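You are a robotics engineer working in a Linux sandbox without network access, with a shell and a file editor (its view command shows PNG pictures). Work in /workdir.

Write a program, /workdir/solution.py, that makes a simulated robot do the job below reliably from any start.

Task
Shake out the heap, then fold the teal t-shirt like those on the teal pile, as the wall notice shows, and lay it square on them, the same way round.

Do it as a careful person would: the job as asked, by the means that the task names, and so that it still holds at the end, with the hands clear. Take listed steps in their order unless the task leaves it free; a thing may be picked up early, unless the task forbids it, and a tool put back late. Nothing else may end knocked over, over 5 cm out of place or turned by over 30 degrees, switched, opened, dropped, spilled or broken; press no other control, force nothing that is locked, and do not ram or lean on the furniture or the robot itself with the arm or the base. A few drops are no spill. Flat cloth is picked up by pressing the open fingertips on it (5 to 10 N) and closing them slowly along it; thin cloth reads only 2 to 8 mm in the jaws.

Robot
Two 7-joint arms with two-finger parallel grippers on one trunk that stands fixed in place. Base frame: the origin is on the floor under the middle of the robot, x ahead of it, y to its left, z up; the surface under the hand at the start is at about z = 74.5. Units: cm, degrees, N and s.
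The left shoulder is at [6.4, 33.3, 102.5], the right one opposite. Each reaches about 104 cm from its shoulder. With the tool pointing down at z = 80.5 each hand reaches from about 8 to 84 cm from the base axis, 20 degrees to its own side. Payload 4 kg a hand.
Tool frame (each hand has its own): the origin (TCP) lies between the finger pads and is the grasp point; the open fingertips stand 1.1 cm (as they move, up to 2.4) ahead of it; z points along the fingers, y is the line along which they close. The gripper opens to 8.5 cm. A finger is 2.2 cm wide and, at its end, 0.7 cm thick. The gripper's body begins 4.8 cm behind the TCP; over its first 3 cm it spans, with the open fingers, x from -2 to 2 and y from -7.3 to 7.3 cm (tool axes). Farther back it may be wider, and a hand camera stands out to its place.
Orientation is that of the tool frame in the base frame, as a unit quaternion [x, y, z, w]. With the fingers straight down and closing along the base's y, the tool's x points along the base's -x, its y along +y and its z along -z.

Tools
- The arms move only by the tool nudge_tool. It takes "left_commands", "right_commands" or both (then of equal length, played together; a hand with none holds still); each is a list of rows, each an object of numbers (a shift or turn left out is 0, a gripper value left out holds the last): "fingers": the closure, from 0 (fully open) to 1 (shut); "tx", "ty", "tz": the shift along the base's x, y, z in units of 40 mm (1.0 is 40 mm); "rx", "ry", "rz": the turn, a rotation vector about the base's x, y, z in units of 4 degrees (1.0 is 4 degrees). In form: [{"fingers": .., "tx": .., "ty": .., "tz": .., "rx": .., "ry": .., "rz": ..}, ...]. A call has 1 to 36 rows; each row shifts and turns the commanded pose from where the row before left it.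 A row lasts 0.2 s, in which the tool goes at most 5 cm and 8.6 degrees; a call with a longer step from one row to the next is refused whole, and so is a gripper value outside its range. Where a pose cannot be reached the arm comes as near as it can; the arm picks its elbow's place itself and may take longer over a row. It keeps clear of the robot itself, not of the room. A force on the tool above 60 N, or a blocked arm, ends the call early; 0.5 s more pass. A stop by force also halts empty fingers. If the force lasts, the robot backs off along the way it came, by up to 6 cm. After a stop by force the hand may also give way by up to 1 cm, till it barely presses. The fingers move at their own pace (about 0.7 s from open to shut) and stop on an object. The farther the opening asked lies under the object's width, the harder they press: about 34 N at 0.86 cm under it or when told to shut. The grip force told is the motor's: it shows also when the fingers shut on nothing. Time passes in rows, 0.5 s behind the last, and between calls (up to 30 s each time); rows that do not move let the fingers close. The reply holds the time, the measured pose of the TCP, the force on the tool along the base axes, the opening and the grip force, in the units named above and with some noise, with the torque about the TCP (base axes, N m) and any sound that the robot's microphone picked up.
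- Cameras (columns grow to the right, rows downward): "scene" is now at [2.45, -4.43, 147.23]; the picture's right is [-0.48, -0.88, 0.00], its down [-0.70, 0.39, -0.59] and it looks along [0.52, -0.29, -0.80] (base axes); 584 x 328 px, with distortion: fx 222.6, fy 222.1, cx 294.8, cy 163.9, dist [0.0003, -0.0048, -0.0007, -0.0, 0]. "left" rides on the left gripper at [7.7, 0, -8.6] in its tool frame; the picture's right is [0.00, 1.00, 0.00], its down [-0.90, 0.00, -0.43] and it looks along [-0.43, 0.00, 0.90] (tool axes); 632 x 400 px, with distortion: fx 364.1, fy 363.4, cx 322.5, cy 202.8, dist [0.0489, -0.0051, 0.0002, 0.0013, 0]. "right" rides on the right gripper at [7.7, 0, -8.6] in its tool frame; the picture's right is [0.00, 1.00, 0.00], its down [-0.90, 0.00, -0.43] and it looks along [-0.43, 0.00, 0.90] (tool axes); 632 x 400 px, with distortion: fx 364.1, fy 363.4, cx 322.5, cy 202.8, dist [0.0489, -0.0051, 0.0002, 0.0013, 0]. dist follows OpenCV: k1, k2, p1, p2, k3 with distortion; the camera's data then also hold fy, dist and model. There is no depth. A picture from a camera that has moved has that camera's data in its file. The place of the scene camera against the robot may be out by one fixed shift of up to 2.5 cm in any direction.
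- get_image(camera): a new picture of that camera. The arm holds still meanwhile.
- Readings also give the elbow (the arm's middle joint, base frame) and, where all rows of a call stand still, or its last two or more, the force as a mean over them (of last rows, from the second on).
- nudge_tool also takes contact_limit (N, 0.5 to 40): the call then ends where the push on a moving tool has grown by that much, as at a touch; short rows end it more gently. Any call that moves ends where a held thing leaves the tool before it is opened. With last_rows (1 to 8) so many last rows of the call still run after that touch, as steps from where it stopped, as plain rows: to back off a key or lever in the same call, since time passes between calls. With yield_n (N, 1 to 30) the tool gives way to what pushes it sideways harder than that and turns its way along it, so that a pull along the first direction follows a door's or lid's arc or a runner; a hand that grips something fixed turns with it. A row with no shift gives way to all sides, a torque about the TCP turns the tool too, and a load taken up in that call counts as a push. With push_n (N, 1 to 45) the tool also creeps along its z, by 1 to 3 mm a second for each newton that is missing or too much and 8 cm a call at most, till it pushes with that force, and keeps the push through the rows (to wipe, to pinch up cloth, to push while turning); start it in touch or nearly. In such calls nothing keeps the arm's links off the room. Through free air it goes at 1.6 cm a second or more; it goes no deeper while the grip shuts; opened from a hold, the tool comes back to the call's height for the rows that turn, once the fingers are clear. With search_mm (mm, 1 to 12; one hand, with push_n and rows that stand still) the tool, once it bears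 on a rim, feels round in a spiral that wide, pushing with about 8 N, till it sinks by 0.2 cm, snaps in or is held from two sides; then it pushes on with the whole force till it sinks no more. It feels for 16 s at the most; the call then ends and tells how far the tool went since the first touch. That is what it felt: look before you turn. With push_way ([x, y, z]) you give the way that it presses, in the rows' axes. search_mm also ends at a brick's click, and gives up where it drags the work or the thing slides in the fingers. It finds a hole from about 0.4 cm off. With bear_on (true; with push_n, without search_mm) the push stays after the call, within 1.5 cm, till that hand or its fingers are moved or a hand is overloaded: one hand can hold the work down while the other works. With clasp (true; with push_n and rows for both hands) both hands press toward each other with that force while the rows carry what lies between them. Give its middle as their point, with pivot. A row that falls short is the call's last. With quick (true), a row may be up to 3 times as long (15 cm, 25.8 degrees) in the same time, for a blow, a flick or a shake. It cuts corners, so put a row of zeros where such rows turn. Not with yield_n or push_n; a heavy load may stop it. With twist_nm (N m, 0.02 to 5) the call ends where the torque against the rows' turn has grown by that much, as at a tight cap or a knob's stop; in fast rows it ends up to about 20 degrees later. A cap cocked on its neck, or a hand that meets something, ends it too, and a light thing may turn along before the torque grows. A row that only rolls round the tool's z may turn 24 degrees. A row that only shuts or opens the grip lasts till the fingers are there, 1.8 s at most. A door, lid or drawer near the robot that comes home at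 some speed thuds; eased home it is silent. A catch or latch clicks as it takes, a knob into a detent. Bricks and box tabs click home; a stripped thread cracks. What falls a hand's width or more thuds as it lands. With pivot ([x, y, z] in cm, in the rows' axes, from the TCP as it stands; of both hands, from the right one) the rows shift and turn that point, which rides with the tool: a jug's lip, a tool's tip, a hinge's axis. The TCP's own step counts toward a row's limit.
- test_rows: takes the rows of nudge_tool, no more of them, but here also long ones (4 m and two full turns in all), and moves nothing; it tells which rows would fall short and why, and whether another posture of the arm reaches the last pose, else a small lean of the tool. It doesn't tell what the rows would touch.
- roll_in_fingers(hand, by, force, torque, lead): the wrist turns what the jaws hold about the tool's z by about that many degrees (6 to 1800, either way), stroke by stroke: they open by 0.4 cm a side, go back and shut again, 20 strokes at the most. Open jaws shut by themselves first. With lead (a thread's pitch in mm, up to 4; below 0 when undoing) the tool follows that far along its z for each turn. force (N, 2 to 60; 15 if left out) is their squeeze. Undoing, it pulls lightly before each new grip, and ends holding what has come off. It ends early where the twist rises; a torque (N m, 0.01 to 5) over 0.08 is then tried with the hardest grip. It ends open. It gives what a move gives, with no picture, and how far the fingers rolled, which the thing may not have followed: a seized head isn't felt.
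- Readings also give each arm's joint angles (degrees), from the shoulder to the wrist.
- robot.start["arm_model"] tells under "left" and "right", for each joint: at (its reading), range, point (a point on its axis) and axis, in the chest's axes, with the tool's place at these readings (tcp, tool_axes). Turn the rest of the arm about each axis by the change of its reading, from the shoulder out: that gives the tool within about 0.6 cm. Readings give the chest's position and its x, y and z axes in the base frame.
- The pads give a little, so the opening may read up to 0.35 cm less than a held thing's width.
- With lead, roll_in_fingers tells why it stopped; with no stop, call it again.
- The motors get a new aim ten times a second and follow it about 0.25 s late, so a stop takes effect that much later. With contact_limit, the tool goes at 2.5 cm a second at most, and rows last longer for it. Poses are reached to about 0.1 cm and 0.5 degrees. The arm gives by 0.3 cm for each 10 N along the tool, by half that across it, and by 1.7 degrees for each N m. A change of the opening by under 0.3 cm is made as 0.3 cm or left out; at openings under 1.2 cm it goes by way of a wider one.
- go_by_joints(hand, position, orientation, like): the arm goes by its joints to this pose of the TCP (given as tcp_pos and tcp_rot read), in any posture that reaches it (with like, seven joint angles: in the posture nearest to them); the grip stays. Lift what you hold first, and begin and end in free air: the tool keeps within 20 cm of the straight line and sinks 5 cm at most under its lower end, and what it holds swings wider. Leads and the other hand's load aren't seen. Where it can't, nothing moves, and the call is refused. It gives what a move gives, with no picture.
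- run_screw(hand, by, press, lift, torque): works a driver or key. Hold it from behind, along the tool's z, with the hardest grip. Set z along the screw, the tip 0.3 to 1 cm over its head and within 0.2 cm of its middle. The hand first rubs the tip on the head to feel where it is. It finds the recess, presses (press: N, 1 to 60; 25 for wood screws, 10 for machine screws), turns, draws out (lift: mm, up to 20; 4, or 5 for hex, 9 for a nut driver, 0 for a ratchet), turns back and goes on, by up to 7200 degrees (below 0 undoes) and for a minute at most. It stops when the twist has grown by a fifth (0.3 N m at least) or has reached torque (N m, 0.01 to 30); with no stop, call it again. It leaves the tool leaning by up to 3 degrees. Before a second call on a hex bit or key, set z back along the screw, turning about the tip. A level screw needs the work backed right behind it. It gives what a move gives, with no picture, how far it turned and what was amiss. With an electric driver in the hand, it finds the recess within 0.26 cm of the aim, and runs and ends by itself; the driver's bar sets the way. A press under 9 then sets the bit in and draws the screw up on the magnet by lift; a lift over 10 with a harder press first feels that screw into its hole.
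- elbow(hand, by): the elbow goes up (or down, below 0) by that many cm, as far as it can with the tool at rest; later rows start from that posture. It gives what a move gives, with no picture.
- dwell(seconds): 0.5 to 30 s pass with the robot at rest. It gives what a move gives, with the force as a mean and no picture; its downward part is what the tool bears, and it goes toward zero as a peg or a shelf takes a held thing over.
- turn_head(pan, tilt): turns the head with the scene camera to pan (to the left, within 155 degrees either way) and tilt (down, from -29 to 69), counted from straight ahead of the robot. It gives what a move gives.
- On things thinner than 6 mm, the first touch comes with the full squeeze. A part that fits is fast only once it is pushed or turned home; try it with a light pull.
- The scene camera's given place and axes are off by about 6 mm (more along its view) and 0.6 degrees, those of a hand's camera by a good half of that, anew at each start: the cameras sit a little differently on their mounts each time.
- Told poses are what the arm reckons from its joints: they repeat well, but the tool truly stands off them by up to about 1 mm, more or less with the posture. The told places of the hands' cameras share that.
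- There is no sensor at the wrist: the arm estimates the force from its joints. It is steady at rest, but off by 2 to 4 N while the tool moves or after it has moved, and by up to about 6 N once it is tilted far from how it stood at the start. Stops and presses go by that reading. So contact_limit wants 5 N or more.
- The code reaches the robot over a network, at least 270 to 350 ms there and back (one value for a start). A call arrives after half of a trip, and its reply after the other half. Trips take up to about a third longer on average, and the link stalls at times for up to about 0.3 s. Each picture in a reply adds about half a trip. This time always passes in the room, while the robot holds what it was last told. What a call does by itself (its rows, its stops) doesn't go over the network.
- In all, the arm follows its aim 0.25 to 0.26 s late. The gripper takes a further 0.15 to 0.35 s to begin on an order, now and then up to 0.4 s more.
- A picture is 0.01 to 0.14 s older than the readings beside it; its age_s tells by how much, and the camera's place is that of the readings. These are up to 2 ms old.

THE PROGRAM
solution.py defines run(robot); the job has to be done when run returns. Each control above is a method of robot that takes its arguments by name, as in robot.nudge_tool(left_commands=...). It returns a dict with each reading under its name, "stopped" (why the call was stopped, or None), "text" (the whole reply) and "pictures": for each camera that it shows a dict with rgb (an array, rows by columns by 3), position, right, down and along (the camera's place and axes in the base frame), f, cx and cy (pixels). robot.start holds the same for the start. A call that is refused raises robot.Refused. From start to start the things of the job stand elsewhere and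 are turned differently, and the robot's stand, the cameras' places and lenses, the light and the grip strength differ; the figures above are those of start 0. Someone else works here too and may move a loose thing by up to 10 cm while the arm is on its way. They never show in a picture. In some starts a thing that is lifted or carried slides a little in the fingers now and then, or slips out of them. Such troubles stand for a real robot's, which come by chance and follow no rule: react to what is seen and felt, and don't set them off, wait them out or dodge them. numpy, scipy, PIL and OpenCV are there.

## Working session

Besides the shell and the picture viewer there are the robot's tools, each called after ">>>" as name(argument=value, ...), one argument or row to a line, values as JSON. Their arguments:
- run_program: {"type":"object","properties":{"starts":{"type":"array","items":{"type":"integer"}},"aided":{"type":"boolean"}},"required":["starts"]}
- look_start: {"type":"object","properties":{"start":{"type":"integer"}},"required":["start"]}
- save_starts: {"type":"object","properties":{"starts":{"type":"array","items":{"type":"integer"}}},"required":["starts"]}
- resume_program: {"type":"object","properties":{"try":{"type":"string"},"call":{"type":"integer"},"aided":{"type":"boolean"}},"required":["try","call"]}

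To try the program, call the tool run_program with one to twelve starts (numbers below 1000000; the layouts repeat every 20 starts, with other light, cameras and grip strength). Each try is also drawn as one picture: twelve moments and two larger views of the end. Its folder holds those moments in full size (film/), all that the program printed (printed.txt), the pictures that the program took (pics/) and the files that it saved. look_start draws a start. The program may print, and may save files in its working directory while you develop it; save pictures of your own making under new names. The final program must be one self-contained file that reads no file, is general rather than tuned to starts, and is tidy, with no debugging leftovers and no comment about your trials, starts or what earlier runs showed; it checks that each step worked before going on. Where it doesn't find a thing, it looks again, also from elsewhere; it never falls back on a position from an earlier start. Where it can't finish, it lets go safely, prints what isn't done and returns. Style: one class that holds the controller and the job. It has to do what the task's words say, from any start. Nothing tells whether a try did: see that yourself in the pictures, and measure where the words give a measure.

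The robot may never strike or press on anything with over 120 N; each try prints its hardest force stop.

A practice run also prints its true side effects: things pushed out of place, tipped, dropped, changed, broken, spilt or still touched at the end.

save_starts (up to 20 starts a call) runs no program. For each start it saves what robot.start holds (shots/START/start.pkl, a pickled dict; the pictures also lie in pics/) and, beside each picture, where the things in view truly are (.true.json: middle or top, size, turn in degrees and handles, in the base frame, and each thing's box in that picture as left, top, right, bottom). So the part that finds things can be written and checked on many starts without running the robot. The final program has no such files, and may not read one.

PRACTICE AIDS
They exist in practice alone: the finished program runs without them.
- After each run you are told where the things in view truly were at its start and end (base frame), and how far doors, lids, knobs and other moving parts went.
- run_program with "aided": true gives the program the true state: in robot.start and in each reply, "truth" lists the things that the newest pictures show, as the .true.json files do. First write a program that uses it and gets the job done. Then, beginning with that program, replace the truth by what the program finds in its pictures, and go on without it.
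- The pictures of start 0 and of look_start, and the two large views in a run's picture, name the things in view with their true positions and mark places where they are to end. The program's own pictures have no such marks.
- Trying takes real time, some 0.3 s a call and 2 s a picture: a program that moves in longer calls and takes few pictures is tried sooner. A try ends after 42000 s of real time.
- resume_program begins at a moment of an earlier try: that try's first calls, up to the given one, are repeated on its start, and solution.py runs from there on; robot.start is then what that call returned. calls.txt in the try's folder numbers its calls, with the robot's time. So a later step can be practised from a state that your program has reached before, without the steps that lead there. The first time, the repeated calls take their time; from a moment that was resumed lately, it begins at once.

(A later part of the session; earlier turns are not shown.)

```bash
cd /workdir/dev; cat src/e_pile.py src/f_stack.py hooks.py x24.py build.sh
```

```text
    # ------------------------------------------------------------ the pile

    def find_pile(self, near):
        """Look at the pile from right above it, and note its frame."""
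        half = np.array([WIDTH, LENGTH]) / 2
        shape = outline(half * [(-1, .75), (-1, -1), (1, -1), (1, .75)])
        for _ in range(4):
            cloth = patch(self.look(near, PILE_TOP - .6), near, least=300)
            if cloth is None:
                near = np.array([(near[0] + 30) % 90, 78.])
                continue
            frame, share = fit(cloth, shape, [np.r_[cloth.points.mean(0), turn] for turn in range(-30, 31, 15)])
            if share > .6 and np.linalg.norm(frame[:2] - near[:2]) < 9:
                self.pile = frame
                return frame
            near = frame[:2]
        raise RuntimeError("the pile is not in view")

    def push_pile(self, goal):
        """Slide the pile along one arc to a frame, with both open fingertips against a long side."""
        start = self.pile
        turn, chord = goal[2] - start[2], goal[:2] - start[:2]
        way = within(np.r_[0, 0, start[2] + turn / 2], chord)
        side = -np.sign(way[0])
        offset = np.clip((side * WIDTH / 2 * way[1] - 300 * np.radians(turn)) / way[0], -11, 11)
        frames = [np.r_[start[:2] + share * place([0, 0, turn * (share - 1) / 2], chord), start[2] + turn * share]
                  for share in np.linspace(0, 1, 7)]

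        def against(frame, clear):
            at = place(frame, [side * (WIDTH / 2 + 1.1 + clear), offset])
            return stance(R, at, frame[2] + 90, OPEN, .5, pitch=0 if side > 0 else 20, heading=0, firm=True)

        ready = against(start, 3.5)
        self.go({R: [shifted(ready, up=16), ready]}, gaps={R: OPEN})
        self.go({R: against(start, -1)}, step=1.2)
        self.go({R: [against(frame, 0) for frame in frames[1:]]}, step=3)
        self.go({R: against(goal, 3.5)}, step=2)
        self.play()

    def move_pile(self, goal, tolerance):
        """Push the pile until it lies this near to a frame."""
        for _ in range(3):
            self.push_pile(goal)
            miss = within(goal, self.find_pile(goal[:2])[:2])
            if abs(miss[0]) < tolerance:
                return
        raise RuntimeError("the pile did not go where it was pushed")

    # ------------------------------------------------------------ turning over onto the pile

    def find_package(self, near):
        """Look at the folded shirt from above: its patch, frame and size."""
        cloth = patch(self.look(near, 1.0), near, least=300)
        if cloth is None:
            raise RuntimeError("the folded shirt is not in view")
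        return (cloth, *box(cloth))

    def slide_package(self, frame, size, goal):
        """Draw the folded shirt to the left under two fingertips, without turning it."""
        way = within(frame, goal)
        lead = 2.4 - size[0] / 2
        at = place(frame, [lead, np.clip(lead * way[1] / way[0], -6, 6)])
        start = stance(R, at, frame[2] + 90, OPEN, .75, heading=180, firm=True)
        self.go({R: [shifted(start, up=16), shifted(start, up=3)]}, gaps={R: OPEN})
        self.go({R: start}, step=2)
        self.play()
        self.creep({R: OPEN}, 1, up=0)
        self.go({R: shifted(start, .05 * (goal - frame[:2]))})
        self.go({R: shifted(start, goal - frame[:2])}, step=3.5)
        self.play(push_n=7)

    def turn_over(self, cloth, frame, size):
        """Take the left edge with both hands and swing it over, onto the pile's far side."""
        marks = {L: 3 - size[1] / 2, R: size[1] / 2 - 7}
        edges = {hand: edge_along(cloth, place(frame, [0, y]), frame[2] + 180, 22) for hand, y in marks.items()}
        if any(edge is None for edge in edges.values()):
            raise RuntimeError("the folded shirt's edge is not in view")
        self.pinch({hand: dict(at=edge + 1.2 * unit(frame[2]), closing=frame[2], scoop=8, pitch=25, firm=True)
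                    for hand, edge in edges.items()}, 5.5, force=12, rise=1.5)
        radius, paths = size[0] - 3.5, {}
        for hand, y in marks.items():
            start, paths[hand] = self.poses[hand], []
            hinge = place(frame, [size[0] / 2, y])
            end = place(self.pile, [WIDTH / 2 - 3.5, y + (size[1] - LENGTH) / 2])
            lean = (-15, 0) if hand == R else (17, 28)
            for angle in range(20, 181, 20):
                late = np.clip((angle - 70) / 80, 0, 1)
                reach = np.cos(np.radians(angle))
                at = hinge + reach * (start[:2] - hinge) if reach > 0 else hinge - reach * (end - hinge)
                height = .92 * radius * np.sin(np.radians(angle)) + 1.5 + late * (PILE_TOP + 1)
                paths[hand].append(np.r_[at, height, start[3:5] + angle / 180 * (lean - start[3:5]), start[5]])
        self.go(paths, step=4)
        self.release((L, R), self.pile[2], gap=4)


# ---- dev hooks
import json, os, sys, time
np.set_printoptions(precision=1, suppress=True, linewidth=190)
DRY = bool(os.environ.get('DRY'))
def start_no():
    try: return int(os.getcwd().split('start')[-1])
    except Exception: return int(os.environ.get('START', 0))
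def tt(p): return (np.asarray(p, float) - ORIGIN) @ AXES.T
class Spy:
    def __init__(s, r):
        s.r = r; s.start = r.start; s.Refused = r.Refused; s.t0 = time.time(); s.out = sys.stdout if DRY else open('log.txt', 'w'); s.n = 0; s.last = r.start; s.slabs = None; s.shirt = None; s.prev = ''; s.limit = None
        s.log('begin', time.strftime('%H:%M:%S'))
    def log(s, *a): s.out.write(' '.join(map(str, a)) + '\n'); s.out.flush()
    def who(s):
        f = sys._getframe(2); o = []
        while f:
            if f.f_code.co_name not in ('play', 'view', 'run', 'dev', '<module>', 'f', 'work') and 'self' in f.f_locals and isinstance(f.f_locals['self'], ShirtFolder): o.append(f.f_code.co_name)
            f = f.f_back
        return '<'.join(o[:2])
    def nudge_tool(s, **k):
        if s.limit and time.time() > s.limit: raise KeyboardInterrupt
        r = s.last = s.r.nudge_tool(**k); s.n += 1; o = f"#{s.n}[{r['t']:.1f}|{time.time()-s.t0:.0f}] {s.who()}({len(k.get('left_commands') or k.get('right_commands'))})"
        for h in (L, R):
            if h + '_commands' in k:
                p = tt(np.array(r[h+'_tcp_pos']) + 2.4 * Rotation.from_quat(r[h+'_tcp_rot']).as_matrix()[:, 2])
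                o += f" {h[0].upper()}{p} F{(AXES@r[h+'_ft_force']).round().astype(int)} g{r[h+'_finger_gap']:.2f}" + (f" q{','.join(str(round(x)) for x in r[h+'_joint angles'])}" if DRY or r['stopped'] or len(k.get(h+'_commands')) > 9 else '')
        for l in r['text'].split('\n'):
            if l and not l.startswith(('t:', 'left_', 'right_', 'chest', 'head pan', 'stops so far', 'taken')) and 'allow a turn' not in l: o += '\n   ! ' + l[:200]
        s.log(o); return r
    def get_image(s, camera):
        r = s.r.get_image(camera=camera); s.n += 1; tr = r.get('truth'); o = ''; sl = []
        for t in (tr['things'] if isinstance(tr, dict) else tr or []):
            if 'own_corners' in t: s.shirt = t; o += f" shirt {tt(t['own_corners']).round(1).tolist()} neck {tt(t['neck'])} open {t['lies_open']} top {t['top_z']-74.5:.1f}"
            elif 'folded' in t['name']: sl.append(np.r_[tt(t['centre']), t['yaw'] + 135])
        if sl: s.slabs = sorted(sl, key=lambda x: -x[2]); o += ' pile ' + ' '.join(str(x[[0, 1, 3]]) for x in s.slabs)
        s.log(f'#{s.n} pic {camera}' + (o if o != s.prev else '')); s.prev = o; return r
    def turn_head(s, **k): s.n += 1; s.last = s.r.turn_head(**k); return s.last
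    def elbow(s, **k):
        s.n += 1; s.last = r = s.r.elbow(**k); s.log(f"#{s.n}[{r['t']:.1f}] elbow {k} q{np.round(r[k['hand']+'_joint angles'])} {r['stopped']}"); return r
    def dwell(s, **k): s.n += 1; s.last = s.r.dwell(**k); return s.last
def dev(robot, f, minutes=None):
    spy = Spy(robot); c = ShirtFolder(spy); c.log = spy.log; g = globals(); g['print'] = spy.log
    if minutes: spy.limit = time.time() + 60 * minutes
    for name in ('fit', 'box'):
        def wrap(fn=g[name], name=name):
            def w(*a, **k):
                r = fn(*a, **k); spy.log('  ', name, sys._getframe(1).f_code.co_name, r[0], np.round(r[1], 2).tolist()); return r
            return w
        g[name] = wrap()
    try: f(c)
    except RuntimeError as e: spy.log('ERROR', e)
    except KeyboardInterrupt: spy.log('LATE')
    finally: json.dump({k: np.asarray(v).tolist() for k, v in spy.last.items() if 'joint angles' in k or 'gap' in k}, open('end.json', 'w'))
def job(c):
    c.poses[L][5]=85
    cloth=patch(c.view(R,1.),(-9,69),300); frame,size=box(cloth)
    c.slide_package(frame,size,np.array([-24,70.]))
    cloth,frame,size=c.find_package(np.array([-24,70.]))
    home=c.find_pile(np.array([62,77.]))
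    goal=lambda gap:np.r_[place(frame,[(size[0]+WIDTH)/2+gap,(LENGTH-size[1])/2]),frame[2]]
    c.push_pile(goal(8)); c.find_pile(goal(8)[:2]); c.robot.get_image(camera='scene')
    c.push_pile(goal(2)); c.find_pile(goal(2)[:2]); c.robot.get_image(camera='scene')
    go=c.go
    def spy(paths,**k):
        if k.get('step')==4:
            c.view(L); c.view(R); go({h:p[:3] for h,p in paths.items()},**k); c.play(); c.robot.get_image(camera='scene')
            go({h:p[3:] for h,p in paths.items()},**k); c.play(); c.robot.get_image(camera='scene')
        else: go(paths,**k)
    c.go=spy
    c.turn_over(cloth,frame,size); c.find_package(c.pile[:2]); c.robot.get_image(camera='scene')
def run(robot): dev(robot,job)
#!/bin/sh
# build.sh [experiment]: solution.py = src/* (+ hooks + experiment)
cd /workdir/dev
if [ -n "$1" ]; then cat src/[a-y]*_*.py hooks.py $1.py > ../solution.py; else cat src/*.py > ../solution.py; fi
```

```bash
cd /workdir/dev; cat dry2.py script.py v2.py mont.py x23.py; cat exp020.py | head -80; ls ../runs
```

```text
"""dry2.py START [end.json]: kinematic run of solution.py with drawn pictures"""
import sys,os,json,importlib.util
sys.path.insert(0,'/workdir/dev'); os.environ['DRY']='1'; os.environ['START']=sys.argv[1]
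from mock import *
import cv2
sp=importlib.util.spec_from_file_location('sol','/workdir/solution.py'); x=importlib.util.module_from_spec(sp); sp.loader.exec_module(x)
class M(Mock):
    things={}
    def nudge_tool(s,**k):
        r=Mock.nudge_tool(s,**k); r['text']+=f"clear {s.clear} j6 {np.round(s.j6)} dq {s.dq:.0f}"*bool(s.clear[0]<14 or s.j6[0]<9 or s.dq>22 or s.j6[1]>112); return r
    def rep(s):
        r=Mock.rep(s)
        for h in s.arm:
            c,Rm,_,_=s.arm[h].fk(s.q[h]); z=c[2]-74.5+(2.4-x.fingertip_retreat(s.gap[h]))*Rm[2,2]-1.1*abs(Rm[2,0])-(s.gap[h]/2+.7)*abs(Rm[2,1]); r[h+'_ft_force']=np.array([0,0,max(0,-24*z)])
        return r
    def elbow(s,hand,by):
        c,Rm,_,_=s.arm[hand].fk(s.q[hand]); s.q[hand]=s.arm[hand].ik(c,Rm,s.q[hand],n=150,up=.5)[0]; s.t+=2; return s.rep()
    def get_image(s,camera):
        p=dict(s.start['pictures'][camera]); s.t+=.4
        if camera!='scene':
            c,Rm,_,_=s.arm[camera].fk(s.q[camera]); p.update(position=c+Rm@[7.7,0,-8.6],right=Rm@[0,1,0],down=Rm@[-.903,0,-.43],along=Rm@[-.43,0,.903])
        im=np.full(p['rgb'].shape,(150,160,158),np.uint8)
        for poly,z in s.things.values():
            P=x.outline(np.r_[poly,poly[:1]])[0]; cv2.fillPoly(im,[(np.stack(x.project(p,np.c_[P,0*P[:,0]+z]),1).clip(-3e3,3e3)*8).astype(np.int32)],(40,110,115),shift=3)
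        p['rgb']=im; return {'pictures':{camera:p}}
m=M(int(sys.argv[1]))
if len(sys.argv)>2:
    st=json.load(open(sys.argv[2]))
    for h in ('left','right'): m.q[h]=np.array(st[h+'_joint angles'],float); m.gap[h]=st[h+'_finger_gap']
    m.start={**m.start,**m.rep(),'pictures':m.start['pictures']}
def slab(F,w=28.6,h=37.2): return x.place(F,np.array([(-1,-1),(1,-1),(1,1),(-1,1)])*[w/2,h/2])
half=np.array([x.HEM,x.PIT,x.CUFF,x.TIP,x.SLEEVE_TOP,x.SHOULDER_END,x.NECK]); SHIRT=np.r_[half,[(0,64.5)],half[::-1]*[-1,1]]
def after(name,f):
    if hasattr(x.ShirtFolder,name):
        o=getattr(x.ShirtFolder,name)
        def w(c,*a,**k): r=o(c,*a,**k); f(c,*a); return r
        setattr(x.ShirtFolder,name,w)
m.things['pile']=slab(eval(os.environ.get('PILE','(65.7,76.2,-4)'))),3.3
after('push_pile',lambda c,g:m.things.update(pile=(slab(g),3.3)))
if os.path.exists('/workdir/dev/script.py'): exec(open('/workdir/dev/script.py').read())
os.makedirs('/tmp/dry',exist_ok=True); os.chdir('/tmp/dry'); x.run(m)
if 'def slide_package' in open('/workdir/solution.py').read() and len(sys.argv)>2:
    m.things['shirt']=slab((-9.3,69,-6),30.5,35.2),1.
    after('slide_package',lambda c,f,s,g:m.things.update(shirt=(slab((*g,f[2]),*s),1.)))
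    after('turn_over',lambda c,*a:m.things.pop('shirt'))
"""viewer for the final-style code: from v2 import *; x = module of src/*"""
import glob,json,types,os,sys
import numpy as np,cv2
from PIL import Image
x=types.ModuleType('x'); exec(''.join(open(f).read() for f in sorted(glob.glob('/workdir/dev/src/[a-y]*_*.py'))),x.__dict__)
np.set_printoptions(precision=1,suppress=True,linewidth=170)
def pic(run,n):
    f=glob.glob(f'/workdir/runs/{run}/pics/{n:03d}_*.png') if isinstance(n,int) else [f'/workdir/runs/{run}/pics/{n}.png']
    p=json.load(open(f[0][:-4]+'.json')); p['rgb']=np.array(Image.open(f[0]).convert('RGB')); return p
def draw(v,box,pts=(),sc=2,label='',grid=True):
    im=np.where(v.seen[...,None],v.rgb,v.rgb*.4); im=(255*(im/255)**.75).clip(0,255).astype(np.uint8)
    c=lambda p:(np.asarray(p)-x.MAP_CORNER)*x.PIXELS
    (a,b),(d,e)=c((box[0],box[2])).astype(int),c((box[1],box[3])).astype(int); im=cv2.resize(im[b:e,a:d],None,fx=sc,fy=sc,interpolation=cv2.INTER_CUBIC)[::-1].copy()
    q=lambda p:(int((p[0]-box[0])*4*sc+sc/2),int(im.shape[0]-(p[1]-box[2])*4*sc-sc/2))
    if grid:
        for u in range(-60,100,10): cv2.line(im,q((u,box[2])),q((u,box[2]+1)),(0,0,0)); cv2.putText(im,str(u),q((u,box[2]+1)),0,.35,(0,0,0))
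        for w in range(40,121,10): cv2.line(im,q((box[0],w)),q((box[0]+1,w)),(0,0,0)); cv2.putText(im,str(w),q((box[0]+1,w)),0,.35,(0,0,0))
    for k,P in enumerate(pts):
        P=np.atleast_2d(P)
        for p in P: cv2.circle(im,q(p),1 if len(P)>8 else 3,[(255,0,0),(255,255,0),(255,0,255),(255,255,255)][k%4],-1)
    cv2.putText(im,label,(30,12),0,.45,(0,0,160)); return im
def sheet(ims,cols,out='/workdir/dev/o.png'):
    h=max(i.shape[0] for i in ims); w=max(i.shape[1] for i in ims); S=np.zeros((h*-(-len(ims)//cols),w*cols,3),np.uint8)
    for k,i in enumerate(ims): S[k//cols*h:k//cols*h+i.shape[0],k%cols*w:k%cols*w+i.shape[1]]=i
    Image.fromarray(S).save(out)
import sys,glob,cv2,numpy as np,os
# usage: mont.py run cols scale [filter substrings]
run=glob.glob('/workdir/runs/'+sys.argv[1]+'*')[0]; cols=int(sys.argv[2]); sc=float(sys.argv[3]); f=sys.argv[4:]
fs=sorted(glob.glob(run+'/pics/*.png'))
fs=[x for x in fs if (any(k in os.path.basename(x) for k in f) if f else not os.path.basename(x).startswith('000'))]
ims=[]
for x in fs:
    a=cv2.imread(x); b=np.zeros((400,632,3),np.uint8); b[:a.shape[0],:a.shape[1]]=a
    b=cv2.resize(b,None,fx=sc,fy=sc,interpolation=cv2.INTER_AREA if sc<1 else cv2.INTER_CUBIC); cv2.putText(b,os.path.basename(x)[:-4],(3,14),0,.5,(0,255,255),1); ims.append(b)
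ims+=[ims[0]*0]*(-len(ims)%cols)
cv2.imwrite('/workdir/dev/o.png',np.vstack([np.hstack(ims[i:i+cols]) for i in range(0,len(ims),cols)])); print(len(fs))
def job(c):
    c.robot.turn_head(pan=-50,tilt=40)
    c.go({L:pose((-34,38),22,85,15)}); c.look(np.array([-11,74.])); c.look(np.array([-11,86.]))
    home=c.find_pile(np.array([60,78.]))
    c.push_pile(np.array([26,69.,0])); c.robot.get_image(camera='scene'); c.find_pile(np.array([26,69.]))
    c.push_pile(home); c.robot.get_image(camera='scene'); c.find_pile(home[:2])
def run(robot): dev(robot,job)
import sys; sys.path.insert(0,'/workdir/dev')
from bot import *
def look(c,u,via=[]): return via+[[u,70,50,90,20,0]]
def rect(c,near,z=1.2):
    p=c.pic(R)
    if DRY: return np.array([-9,67.,0]),29.5,37.
    v=View(p,ZT+z).pick(near); (x,y),(w,h),a=cv2.minAreaRect(v.rim.astype(np.float32))
    if abs((a+90)%180-90)>45: w,h,a=h,w,a-90
    F=np.array([x,y,(a+90)%180-90]); c.log('rect',F,round(w,1),round(h,1)); return F,w,h
def job(c):
    S={L:np.array([-22,51.8,.3,88,0,-92]),R:np.array([3,52,.3,125,0,-55])}
    c.grab(S,5.5,via={R:[[-3,60,25,120,10,-40]]},rise=2)
    c.go(left=[[-22,44,8],[-22,31,19]],right=[[3,44,8,140,0,-40],[3,31,19,160,0,-20]],step=4).play('pull'); c.pic('scene')
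    top=c.neck[1]+1.8 if not DRY else 86.; x=min(top-10.5,77); c.log('top',top,x)
    c.go(left=[[-22,47,23,88,5],[-22,x-14,14,87,30],[-22,x,3.6,86,50]],right=[[3,47,23,135,0,-45],[3,x-14,14,115,0,-65],[3,x,3.2,110,0,-70]],step=3.5).play('fold'); c.pic('scene')
    c.creep({L:3,R:3.5},4,(0,.15,.15)).go(left=up(c.P[L],6)+[-1,.5,0,0,0,0],right=up(c.P[R],7)+[0,1,0,0,0,0])
    c.go(left=[[-30,60,16,88,35,-60],[-36,38,16,85,15,0]],right=look(c,-9,[[-2,73,28,100,10,-40]]),gap={R:8.5}).play('off'); F,w,h=rect(c,(-9,67)); c.pic('scene')
    q=place(F,np.array([w/2-2.2,1.])); P=np.r_[q,1.2-1.3,110,0,110-180-F[2]]
    c.go(right=[up(P,20)+[-5,0,0,-10,8,30],up(P,6),up(P,1.2)]).play('over')
    c.go(right=up(P,-.9),step=.5).play('touch',contact_limit=6); c.log(c.last['text'][-400:]); c.sync(R)
    c.go(right=c.P[R]+[4,0,0,0,0,0],step=1).go(right=c.P[R]+[12,0,0,0,0,0],step=2.5).play('slide',push_n=7); c.sync(R); c.pic('scene')
    c.go(right=look(c,5,[up(c.P[R],8)])).play('look'); rect(c,(5,67))
def run(robot): main(robot,job)
002_start1
003_start0
004_start0
005_start0
005_start1
005_start10
005_start11
005_start2
005_start3
005_start4
005_start5
005_start6
005_start7
005_start8
005_start9
006_start0
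007_start0
008_start0
009_start0
010_start0
011_start0
012_start0
013_start0
014_start0
015_start0
016_start0
017_start0
018_start0
019_start0
020_start0
021_start0
022_start0
023_start0
023_start1
023_start2
023_start3
023_start4
023_start7
024_start0
```

```bash
cd /workdir; cat runs/024*/log.txt | cut -c1-260; ls runs/024*; ls runs/024*/pics | head -50
```

```text
begin 16:19:37
#1 pic right shirt [[3.2, 73.5, 3.3], [-19.1, 82.0, 3.6], [-16.8, 74.6, 1.1], [-9.3, 73.6, 2.4]] neck [-7.6 85.7  0.5] open 0.31 top 5.6
   box job [-9.4 69.1 -6. ] [30.87, 35.56]
#2[178.4|50] slide_package(16) R[-22.4  69.9  -0.3] F[ 0 -1  7] g8.52 q-9,56,-16,72,17,54,29
#3[180.5|142] slide_package(6) R[-36.9  70.9  -0.4] F[5 0 7] g8.56
#4[184.4|210] look<find_package(15) R[-24.1  63.9  50.7] F[-1  0  1] g8.52 q19,28,5,32,18,103,-53
#5[186.5] elbow {'hand': 'left', 'by': 20} q[ 45.  32.  17.  89. -19.  48.  30.] None
#6 pic right shirt [[-10.7, 74.5, 3.4], [-33.3, 83.5, 2.0], [-30.8, 75.4, 1.2], [-23.1, 74.7, 2.3]] neck [-21.5  86.5   0.3] open 0.31 top 5.4
   box find_package [-23.4  70.   -6. ] [31.32, 35.32]
#7[191.9|232] look<find_pile(18) R[62.1 71.  50.9] F[-3  0 -1] g8.52 q-80,32,47,30,-42,102,56
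#8[193.6] elbow {'hand': 'right', 'by': 20} q[-85.  30.  31.  29. -30. 100.  53.] None
#9 pic right
   fit find_pile [65.4 76.1 -6. ] 0.85
#10[199.2|257] push_pile(20) R[81.3 78.7 -0.2] F[ 4 -1  3] g8.52 q-80,80,48,26,-31,65,-47
#11[204.2|291] push_pile(20) R[33.6 68.6 -0.9] F[-1  1  1] g8.52 q-40,46,37,109,-42,40,-38
#12[208.3|306] look<find_pile(16) R[14.3 60.4 51. ] F[-1  0  0] g8.52 q1,-13,23,78,12,93,-20
#13 pic right
   fit find_pile [14.7 68.5 -6.1] 0.75
#14 pic scene
#15[215.4|339] push_pile(24) R[27.8 70.  -0.9] F[-1  0  0] g8.52 q-31,46,40,110,-45,41,-43
#16[219.6|354] look<find_pile(16) R[ 8.4 61.  51.1] F[-1  0  0] g8.52 q17,-10,28,76,15,94,-30
#17 pic right
   fit find_pile [ 8.5 67.4 -5.4] 0.76
#18 pic scene
#19[225.6|412] pinch<turn_over(18) L[-39.8  58.    0.5] F[1 0 7] g5.56 q31,66,5,53,-30,44,38 R[-36.5  83.1   0.7] F[-2  0  7] g5.56 q18,79,26,26,10,67,-68
#20[227.8|525] pinch<turn_over(6) L[-39.6  58.    1.7] F[0 2 2] g0.40 R[-36.   83.2   1.7] F[-4 -1  1] g0.53
#21 pic left shirt [[-12.2, 75.0, 3.4], [-34.9, 83.9, 0.9], [-32.2, 75.9, 1.2], [-24.7, 75.3, 2.2]] neck [-23.1  87.    0.2] open 0.3 top 5.4
#22 pic right
#23[232.1|749] turn_over(7) L[-24.6  55.9  23.6] F[2 1 0] g0.40 R[-21.4  81.   23.7] F[-3  0  0] g0.53
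#24 pic scene shirt [[-11.8, 76.9, 3.6], [-20.6, 81.7, 22.2], [-21.8, 74.7, 17.2], [-19.0, 74.3, 9.2]] neck [-20.4  86.4   8.7] open 0.15 top 26.7 pile [ 8.8 67.3 -4. ] [ 9.4 67.8 -5. ]
#25[236.5|954] turn_over(14) L[18.  51.5  6.6] F[0 1 1] g0.40 q84,62,16,53,-21,34,-17 R[20.2 76.7  6.4] F[0 1 1] g0.53 q-50,40,10,93,-26,54,27
#26 pic scene shirt [[-6.8, 78.3, 0.7], [20.6, 76.9, 4.8], [15.1, 70.4, 5.7], [-2.2, 72.9, 5.3]] neck [ 7.6 81.   4.1] open 0.28 top 10.2 pile [ 8.8 67.3 -4. ] [ 9.4 67.8 -5. ]
#27[241.9|1124] look<find_package(15) L[18.3 51.3 13.3] F[0 0 0] g4.00 q85,59,18,47,-20,43,-20 R[ 8.5 61.5 51. ] F[-1 -1  2] g8.52 q-24,-7,-2,75,6,92,-22
#28[243.1] elbow {'hand': 'left', 'by': 20} q[ 85.  59.  18.  47. -20.  43. -20.] None
#29 pic right shirt [[-6.7, 78.3, 0.7], [20.9, 77.4, 4.7], [15.1, 70.4, 5.7], [-2.2, 72.9, 5.3]] neck [ 7.6 81.   4.1] open 0.32 top 8.4 pile [ 8.8 67.3 -4. ] [ 9.4 67.8 -5. ]
   box find_package [ 7.  66.7 -4.5] [37.24, 36.94]
#30 pic scene
calls.txt
end.json
film
film.png
log.txt
pics
printed.txt
solution.py
085_right.json
085_right.png
086_right.json
086_right.png
092_right.json
092_right.png
095_right.json
095_right.png
100_right.json
100_right.png
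101_scene.json
101_scene.png
104_right.json
104_right.png
105_scene.json
105_scene.png
108_left.json
108_left.png
109_right.json
109_right.png
111_scene.json
111_scene.png
113_scene.json
113_scene.png
116_right.json
116_right.png
117_scene.json
117_scene.png
```

```bash
cd /workdir/dev; python3 mont.py 024 3 1 100_right 104_right 108_left 109_right 111_scene 113_scene 116_right 117_scene 086_right; cp o.png /tmp/a.png; python3 mont.py 022 3 1; ls ../runs/022*/pics; cat ../runs/022*/log.txt | cut -c1-250 | tail -30
```

```text
9
7
084_right.json
084_right.png
085_right.json
085_right.png
088_left.json
088_left.png
089_right.json
089_right.png
092_scene.json
092_scene.png
094_right.json
094_right.png
095_scene.json
095_scene.png
[173.5|0] start 15:24:04 L[-36.  38.  16.] F[0 0 1] g3.04 q58,35,39,89,-35,52,42 R[-9. 70. 50.] F[-1  1  1] g8.52 q-2,18,1,46,14,100,-38
   truth [[3.2, 73.5, 3.3], [-19.1, 82.0, 3.6], [-16.8, 74.6, 1.1], [-9.3, 73.6, 2.4]] neck [-7.6 85.7  0.5] open 0.31 top 5.6
rect [-9.3 69.  -6.5] [30.8 35.2]
[-26.7  56.3] [-23.4  81.8]
{'left': array([-25.4,  56.5,   0.4,  84. ,   7. ,   0. ]), 'right': array([-22.2,  81.7,   0.3, 127.8,   0. ,  44.3])}
[177.9|29] down(13) L[-25.3  56.6   0.4] F[ 1 -1  8] g5.59 q53,76,36,27,-37,75,14 R[-22.3  81.8   0.2] F[ 0 -1  9] g5.56 q-8,67,-1,43,1,70,-44
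[180.8|114] pinch(6) L[-25.4  56.5   1.1] F[2 1 4] g0.36 q53,75,36,27,-36,76,14 R[-22.2  81.6   1. ] F[1 1 0] g0.43 q-8,66,-1,44,1,70,-44
   truth [[1.6, 73.9, 3.4], [-21.9, 82.7, 0.8], [-18.3, 74.9, 1.2], [-10.7, 74.1, 2.4]] neck [-9.3 86.1  0.2] open 0.3 top 5.4
   truth [[1.6, 73.9, 3.4], [-21.9, 82.7, 0.8], [-18.3, 74.9, 1.2], [-10.7, 74.1, 2.4]] neck [-9.3 86.1  0.2] open 0.3 top 5.4
[189.0|363] flip(27) L[14.7 55.4  2.6] F[0 0 0] g0.36 q84,69,29,49,-42,35,22 R[14.8 81.   2.8] F[0 0 0] g0.43 q-40,39,0,105,4,20,-8
   truth [[-5.7, 79.3, 0.3], [14.8, 82.4, 2.9], [10.5, 74.3, 1.9], [3.1, 75.0, 1.5]] neck [ 0.9 86.2  0.2] open 0.25 top 6.0
[194.7|438] off(17) L[-33.9  38.   16. ] F[0 2 0] g4.04 q62,35,41,90,-36,52,41 R[22.3 68.  49.9] F[-2  0  1] g8.52 q-50,0,1,70,-2,91,6
   truth [[-5.7, 79.3, 0.3], [16.6, 82.1, 1.2], [10.5, 74.4, 1.9], [3.1, 75.0, 1.5]] neck [ 0.9 86.2  0.2] open 0.27 top 5.1
   truth [[-5.7, 79.3, 0.3], [16.6, 82.1, 1.2], [10.5, 74.4, 1.9], [3.1, 75.0, 1.5]] neck [ 0.9 86.2  0.2] open 0.27 top 5.1
rect [ 3.9 69.9  3.5] [30.6 35.3]
[199.8|463] over(15) L[-33.8  38.   15.9] F[0 1 0] g4.04 q62,35,41,90,-36,52,41 R[16.9 69.7 -0.3] F[1 0 3] g8.52 q-51,40,-12,111,16,30,76
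[202.6|523] slide(9) L[-33.8  38.   16. ] F[0 1 0] g4.04 q62,35,41,90,-36,52,41 R[41.3 79.5 -0.7] F[-1 -1  6] g8.64 q-78,54,-17,80,18,49,107
[204.0|565] look(18) L[-33.8  38.   15.9] F[0 2 1] g4.04 q62,35,41,90,-36,52,41 R[41.5 78.8  9.1] F[0 1 0] g8.52 q-78,44,-18,78,15,59,103
   ! stopped in row 3 (right hand): the held thing left the tool; the commanded pose is now the measured one
halted
```

View /tmp/a.png

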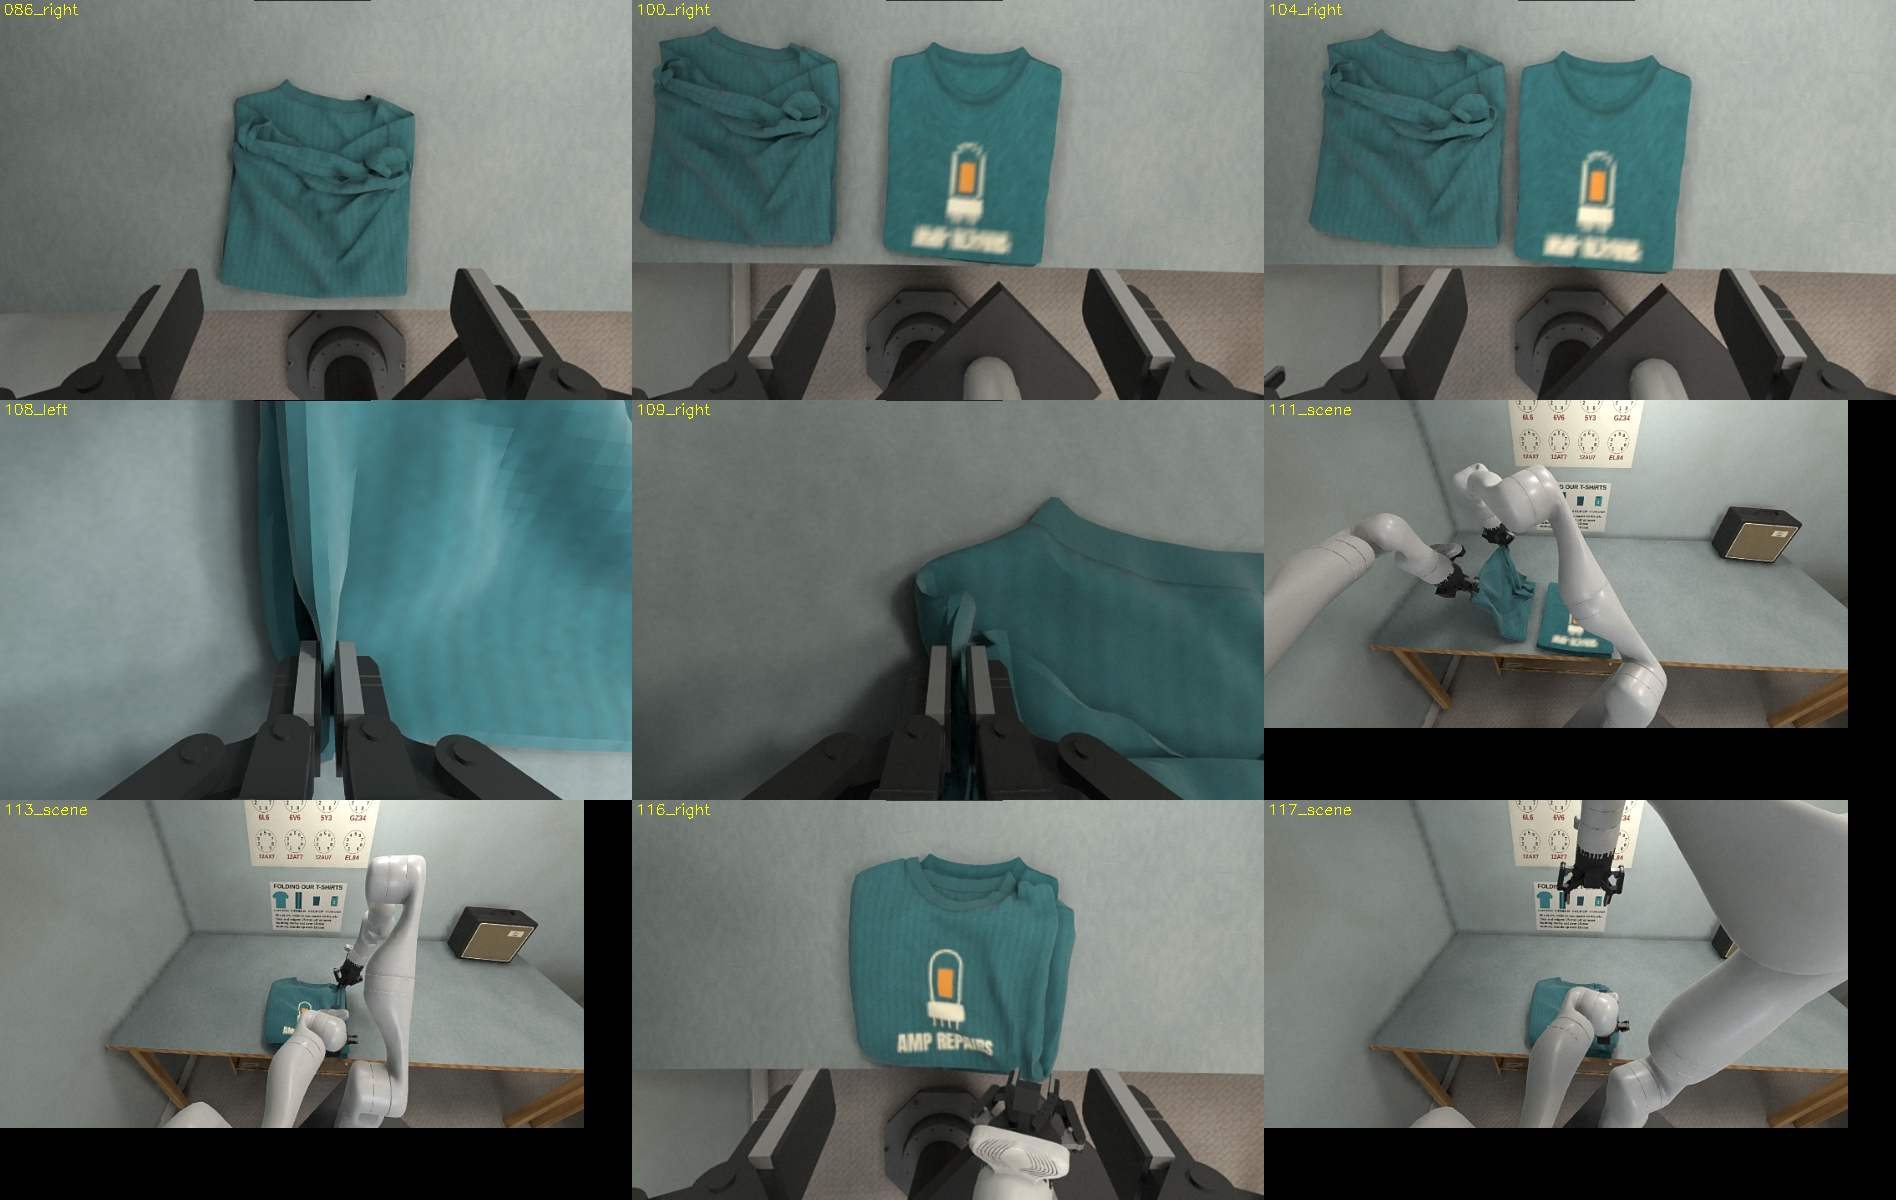

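View /workdir/dev/o.png

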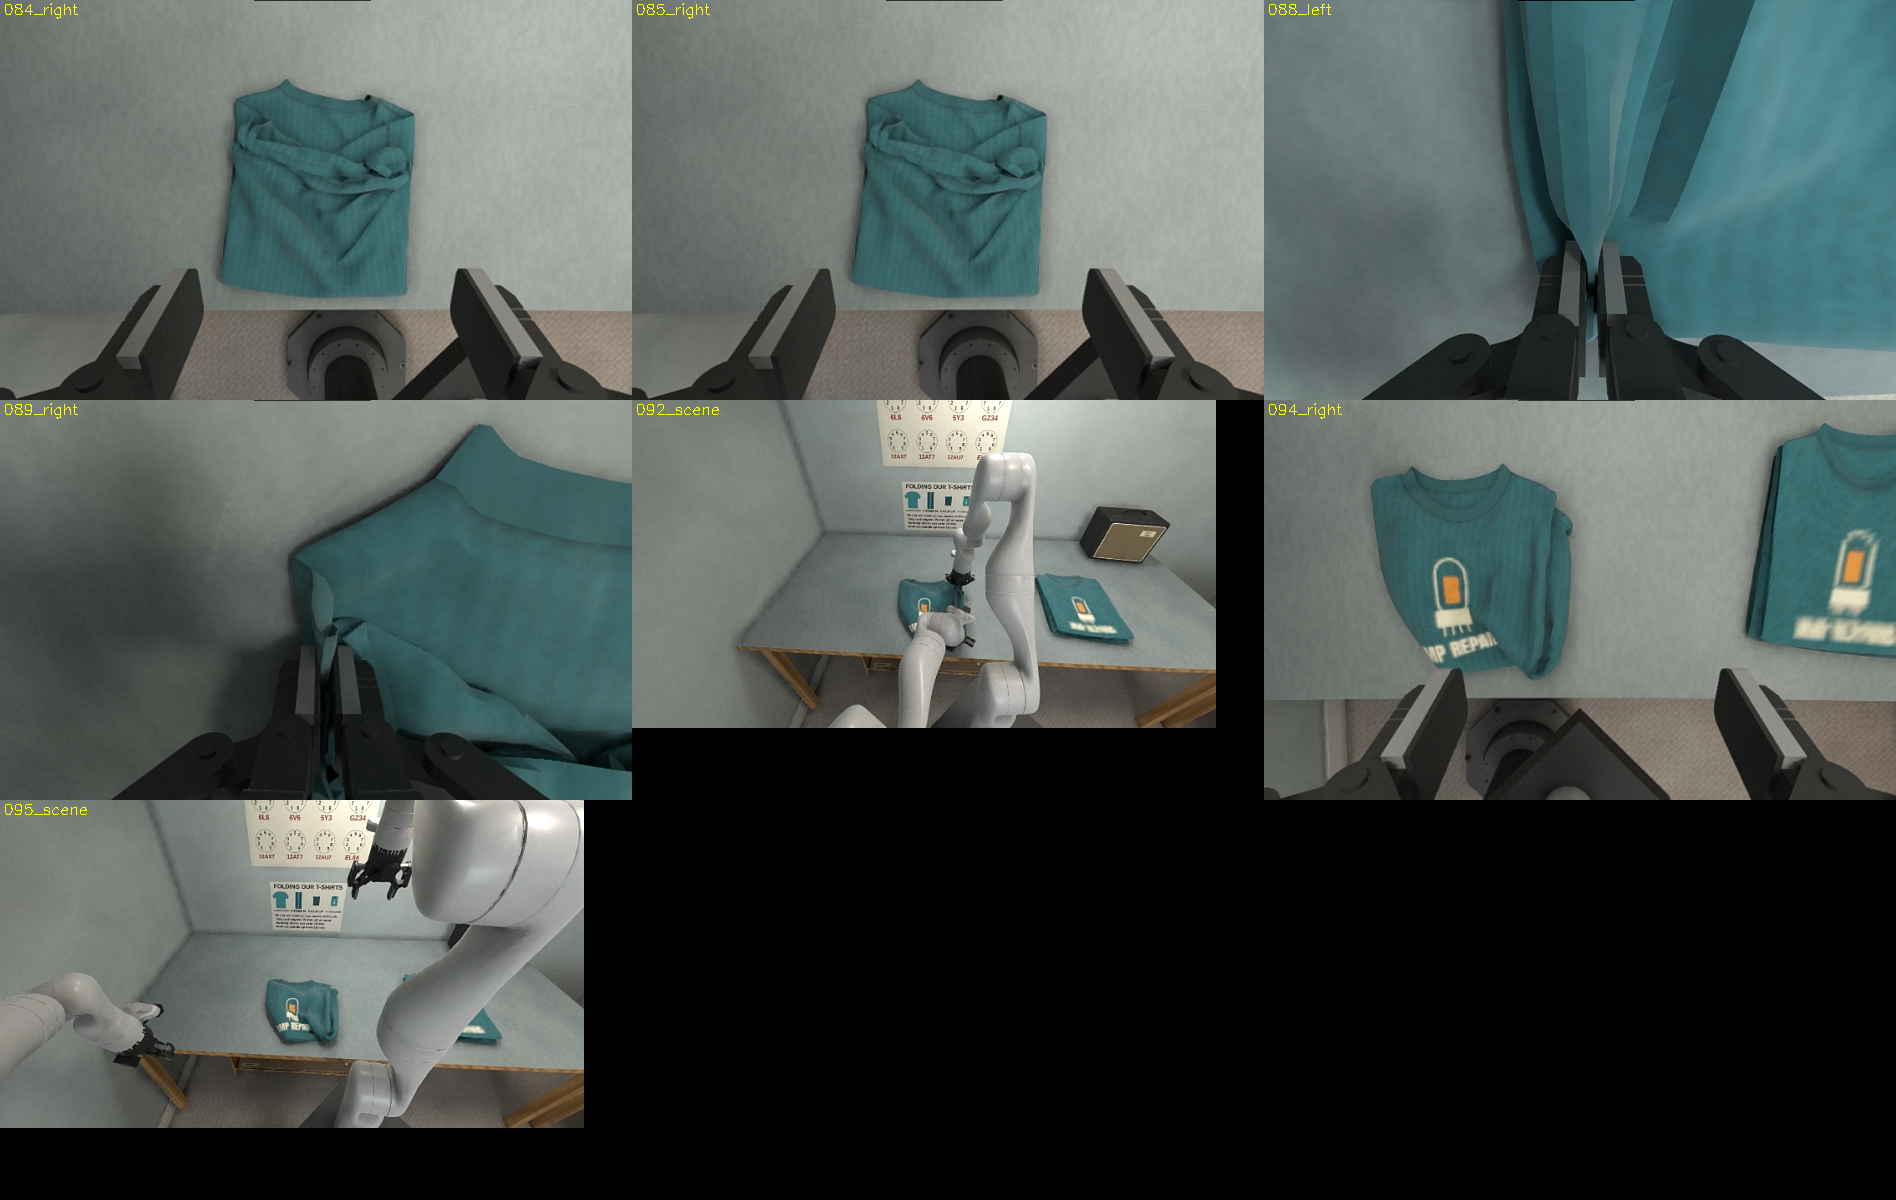

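```bash
cd /workdir/dev; python3 - <<'E'
import cv2,numpy as np
def z(f,x0,y0,x1,y1,s): 
    a=cv2.imread('/workdir/runs/'+f)[y0:y1,x0:x1]; a=(255*(a/255)**.7).astype(np.uint8); return cv2.resize(a,(int((x1-x0)*s),int((y1-y0)*s)),interpolation=cv2.INTER_CUBIC)
r1=np.hstack([z('024_start0/pics/108_left.png',200,60,460,320,2.4),z('024_start0/pics/109_right.png',220,100,480,360,2.4),z('024_start0/pics/116_right.png',200,40,460,300,2.4)])
cv2.imwrite('o.png',r1)
E
ls ../runs/024_start0/film
```

```text
00_173s.png
01_184s.png
02_184s.png
03_199s.png
04_209s.png
05_221s.png
06_221s.png
07_233s.png
08_237s.png
09_244s.png
10_244s.png
11_245s.png
```

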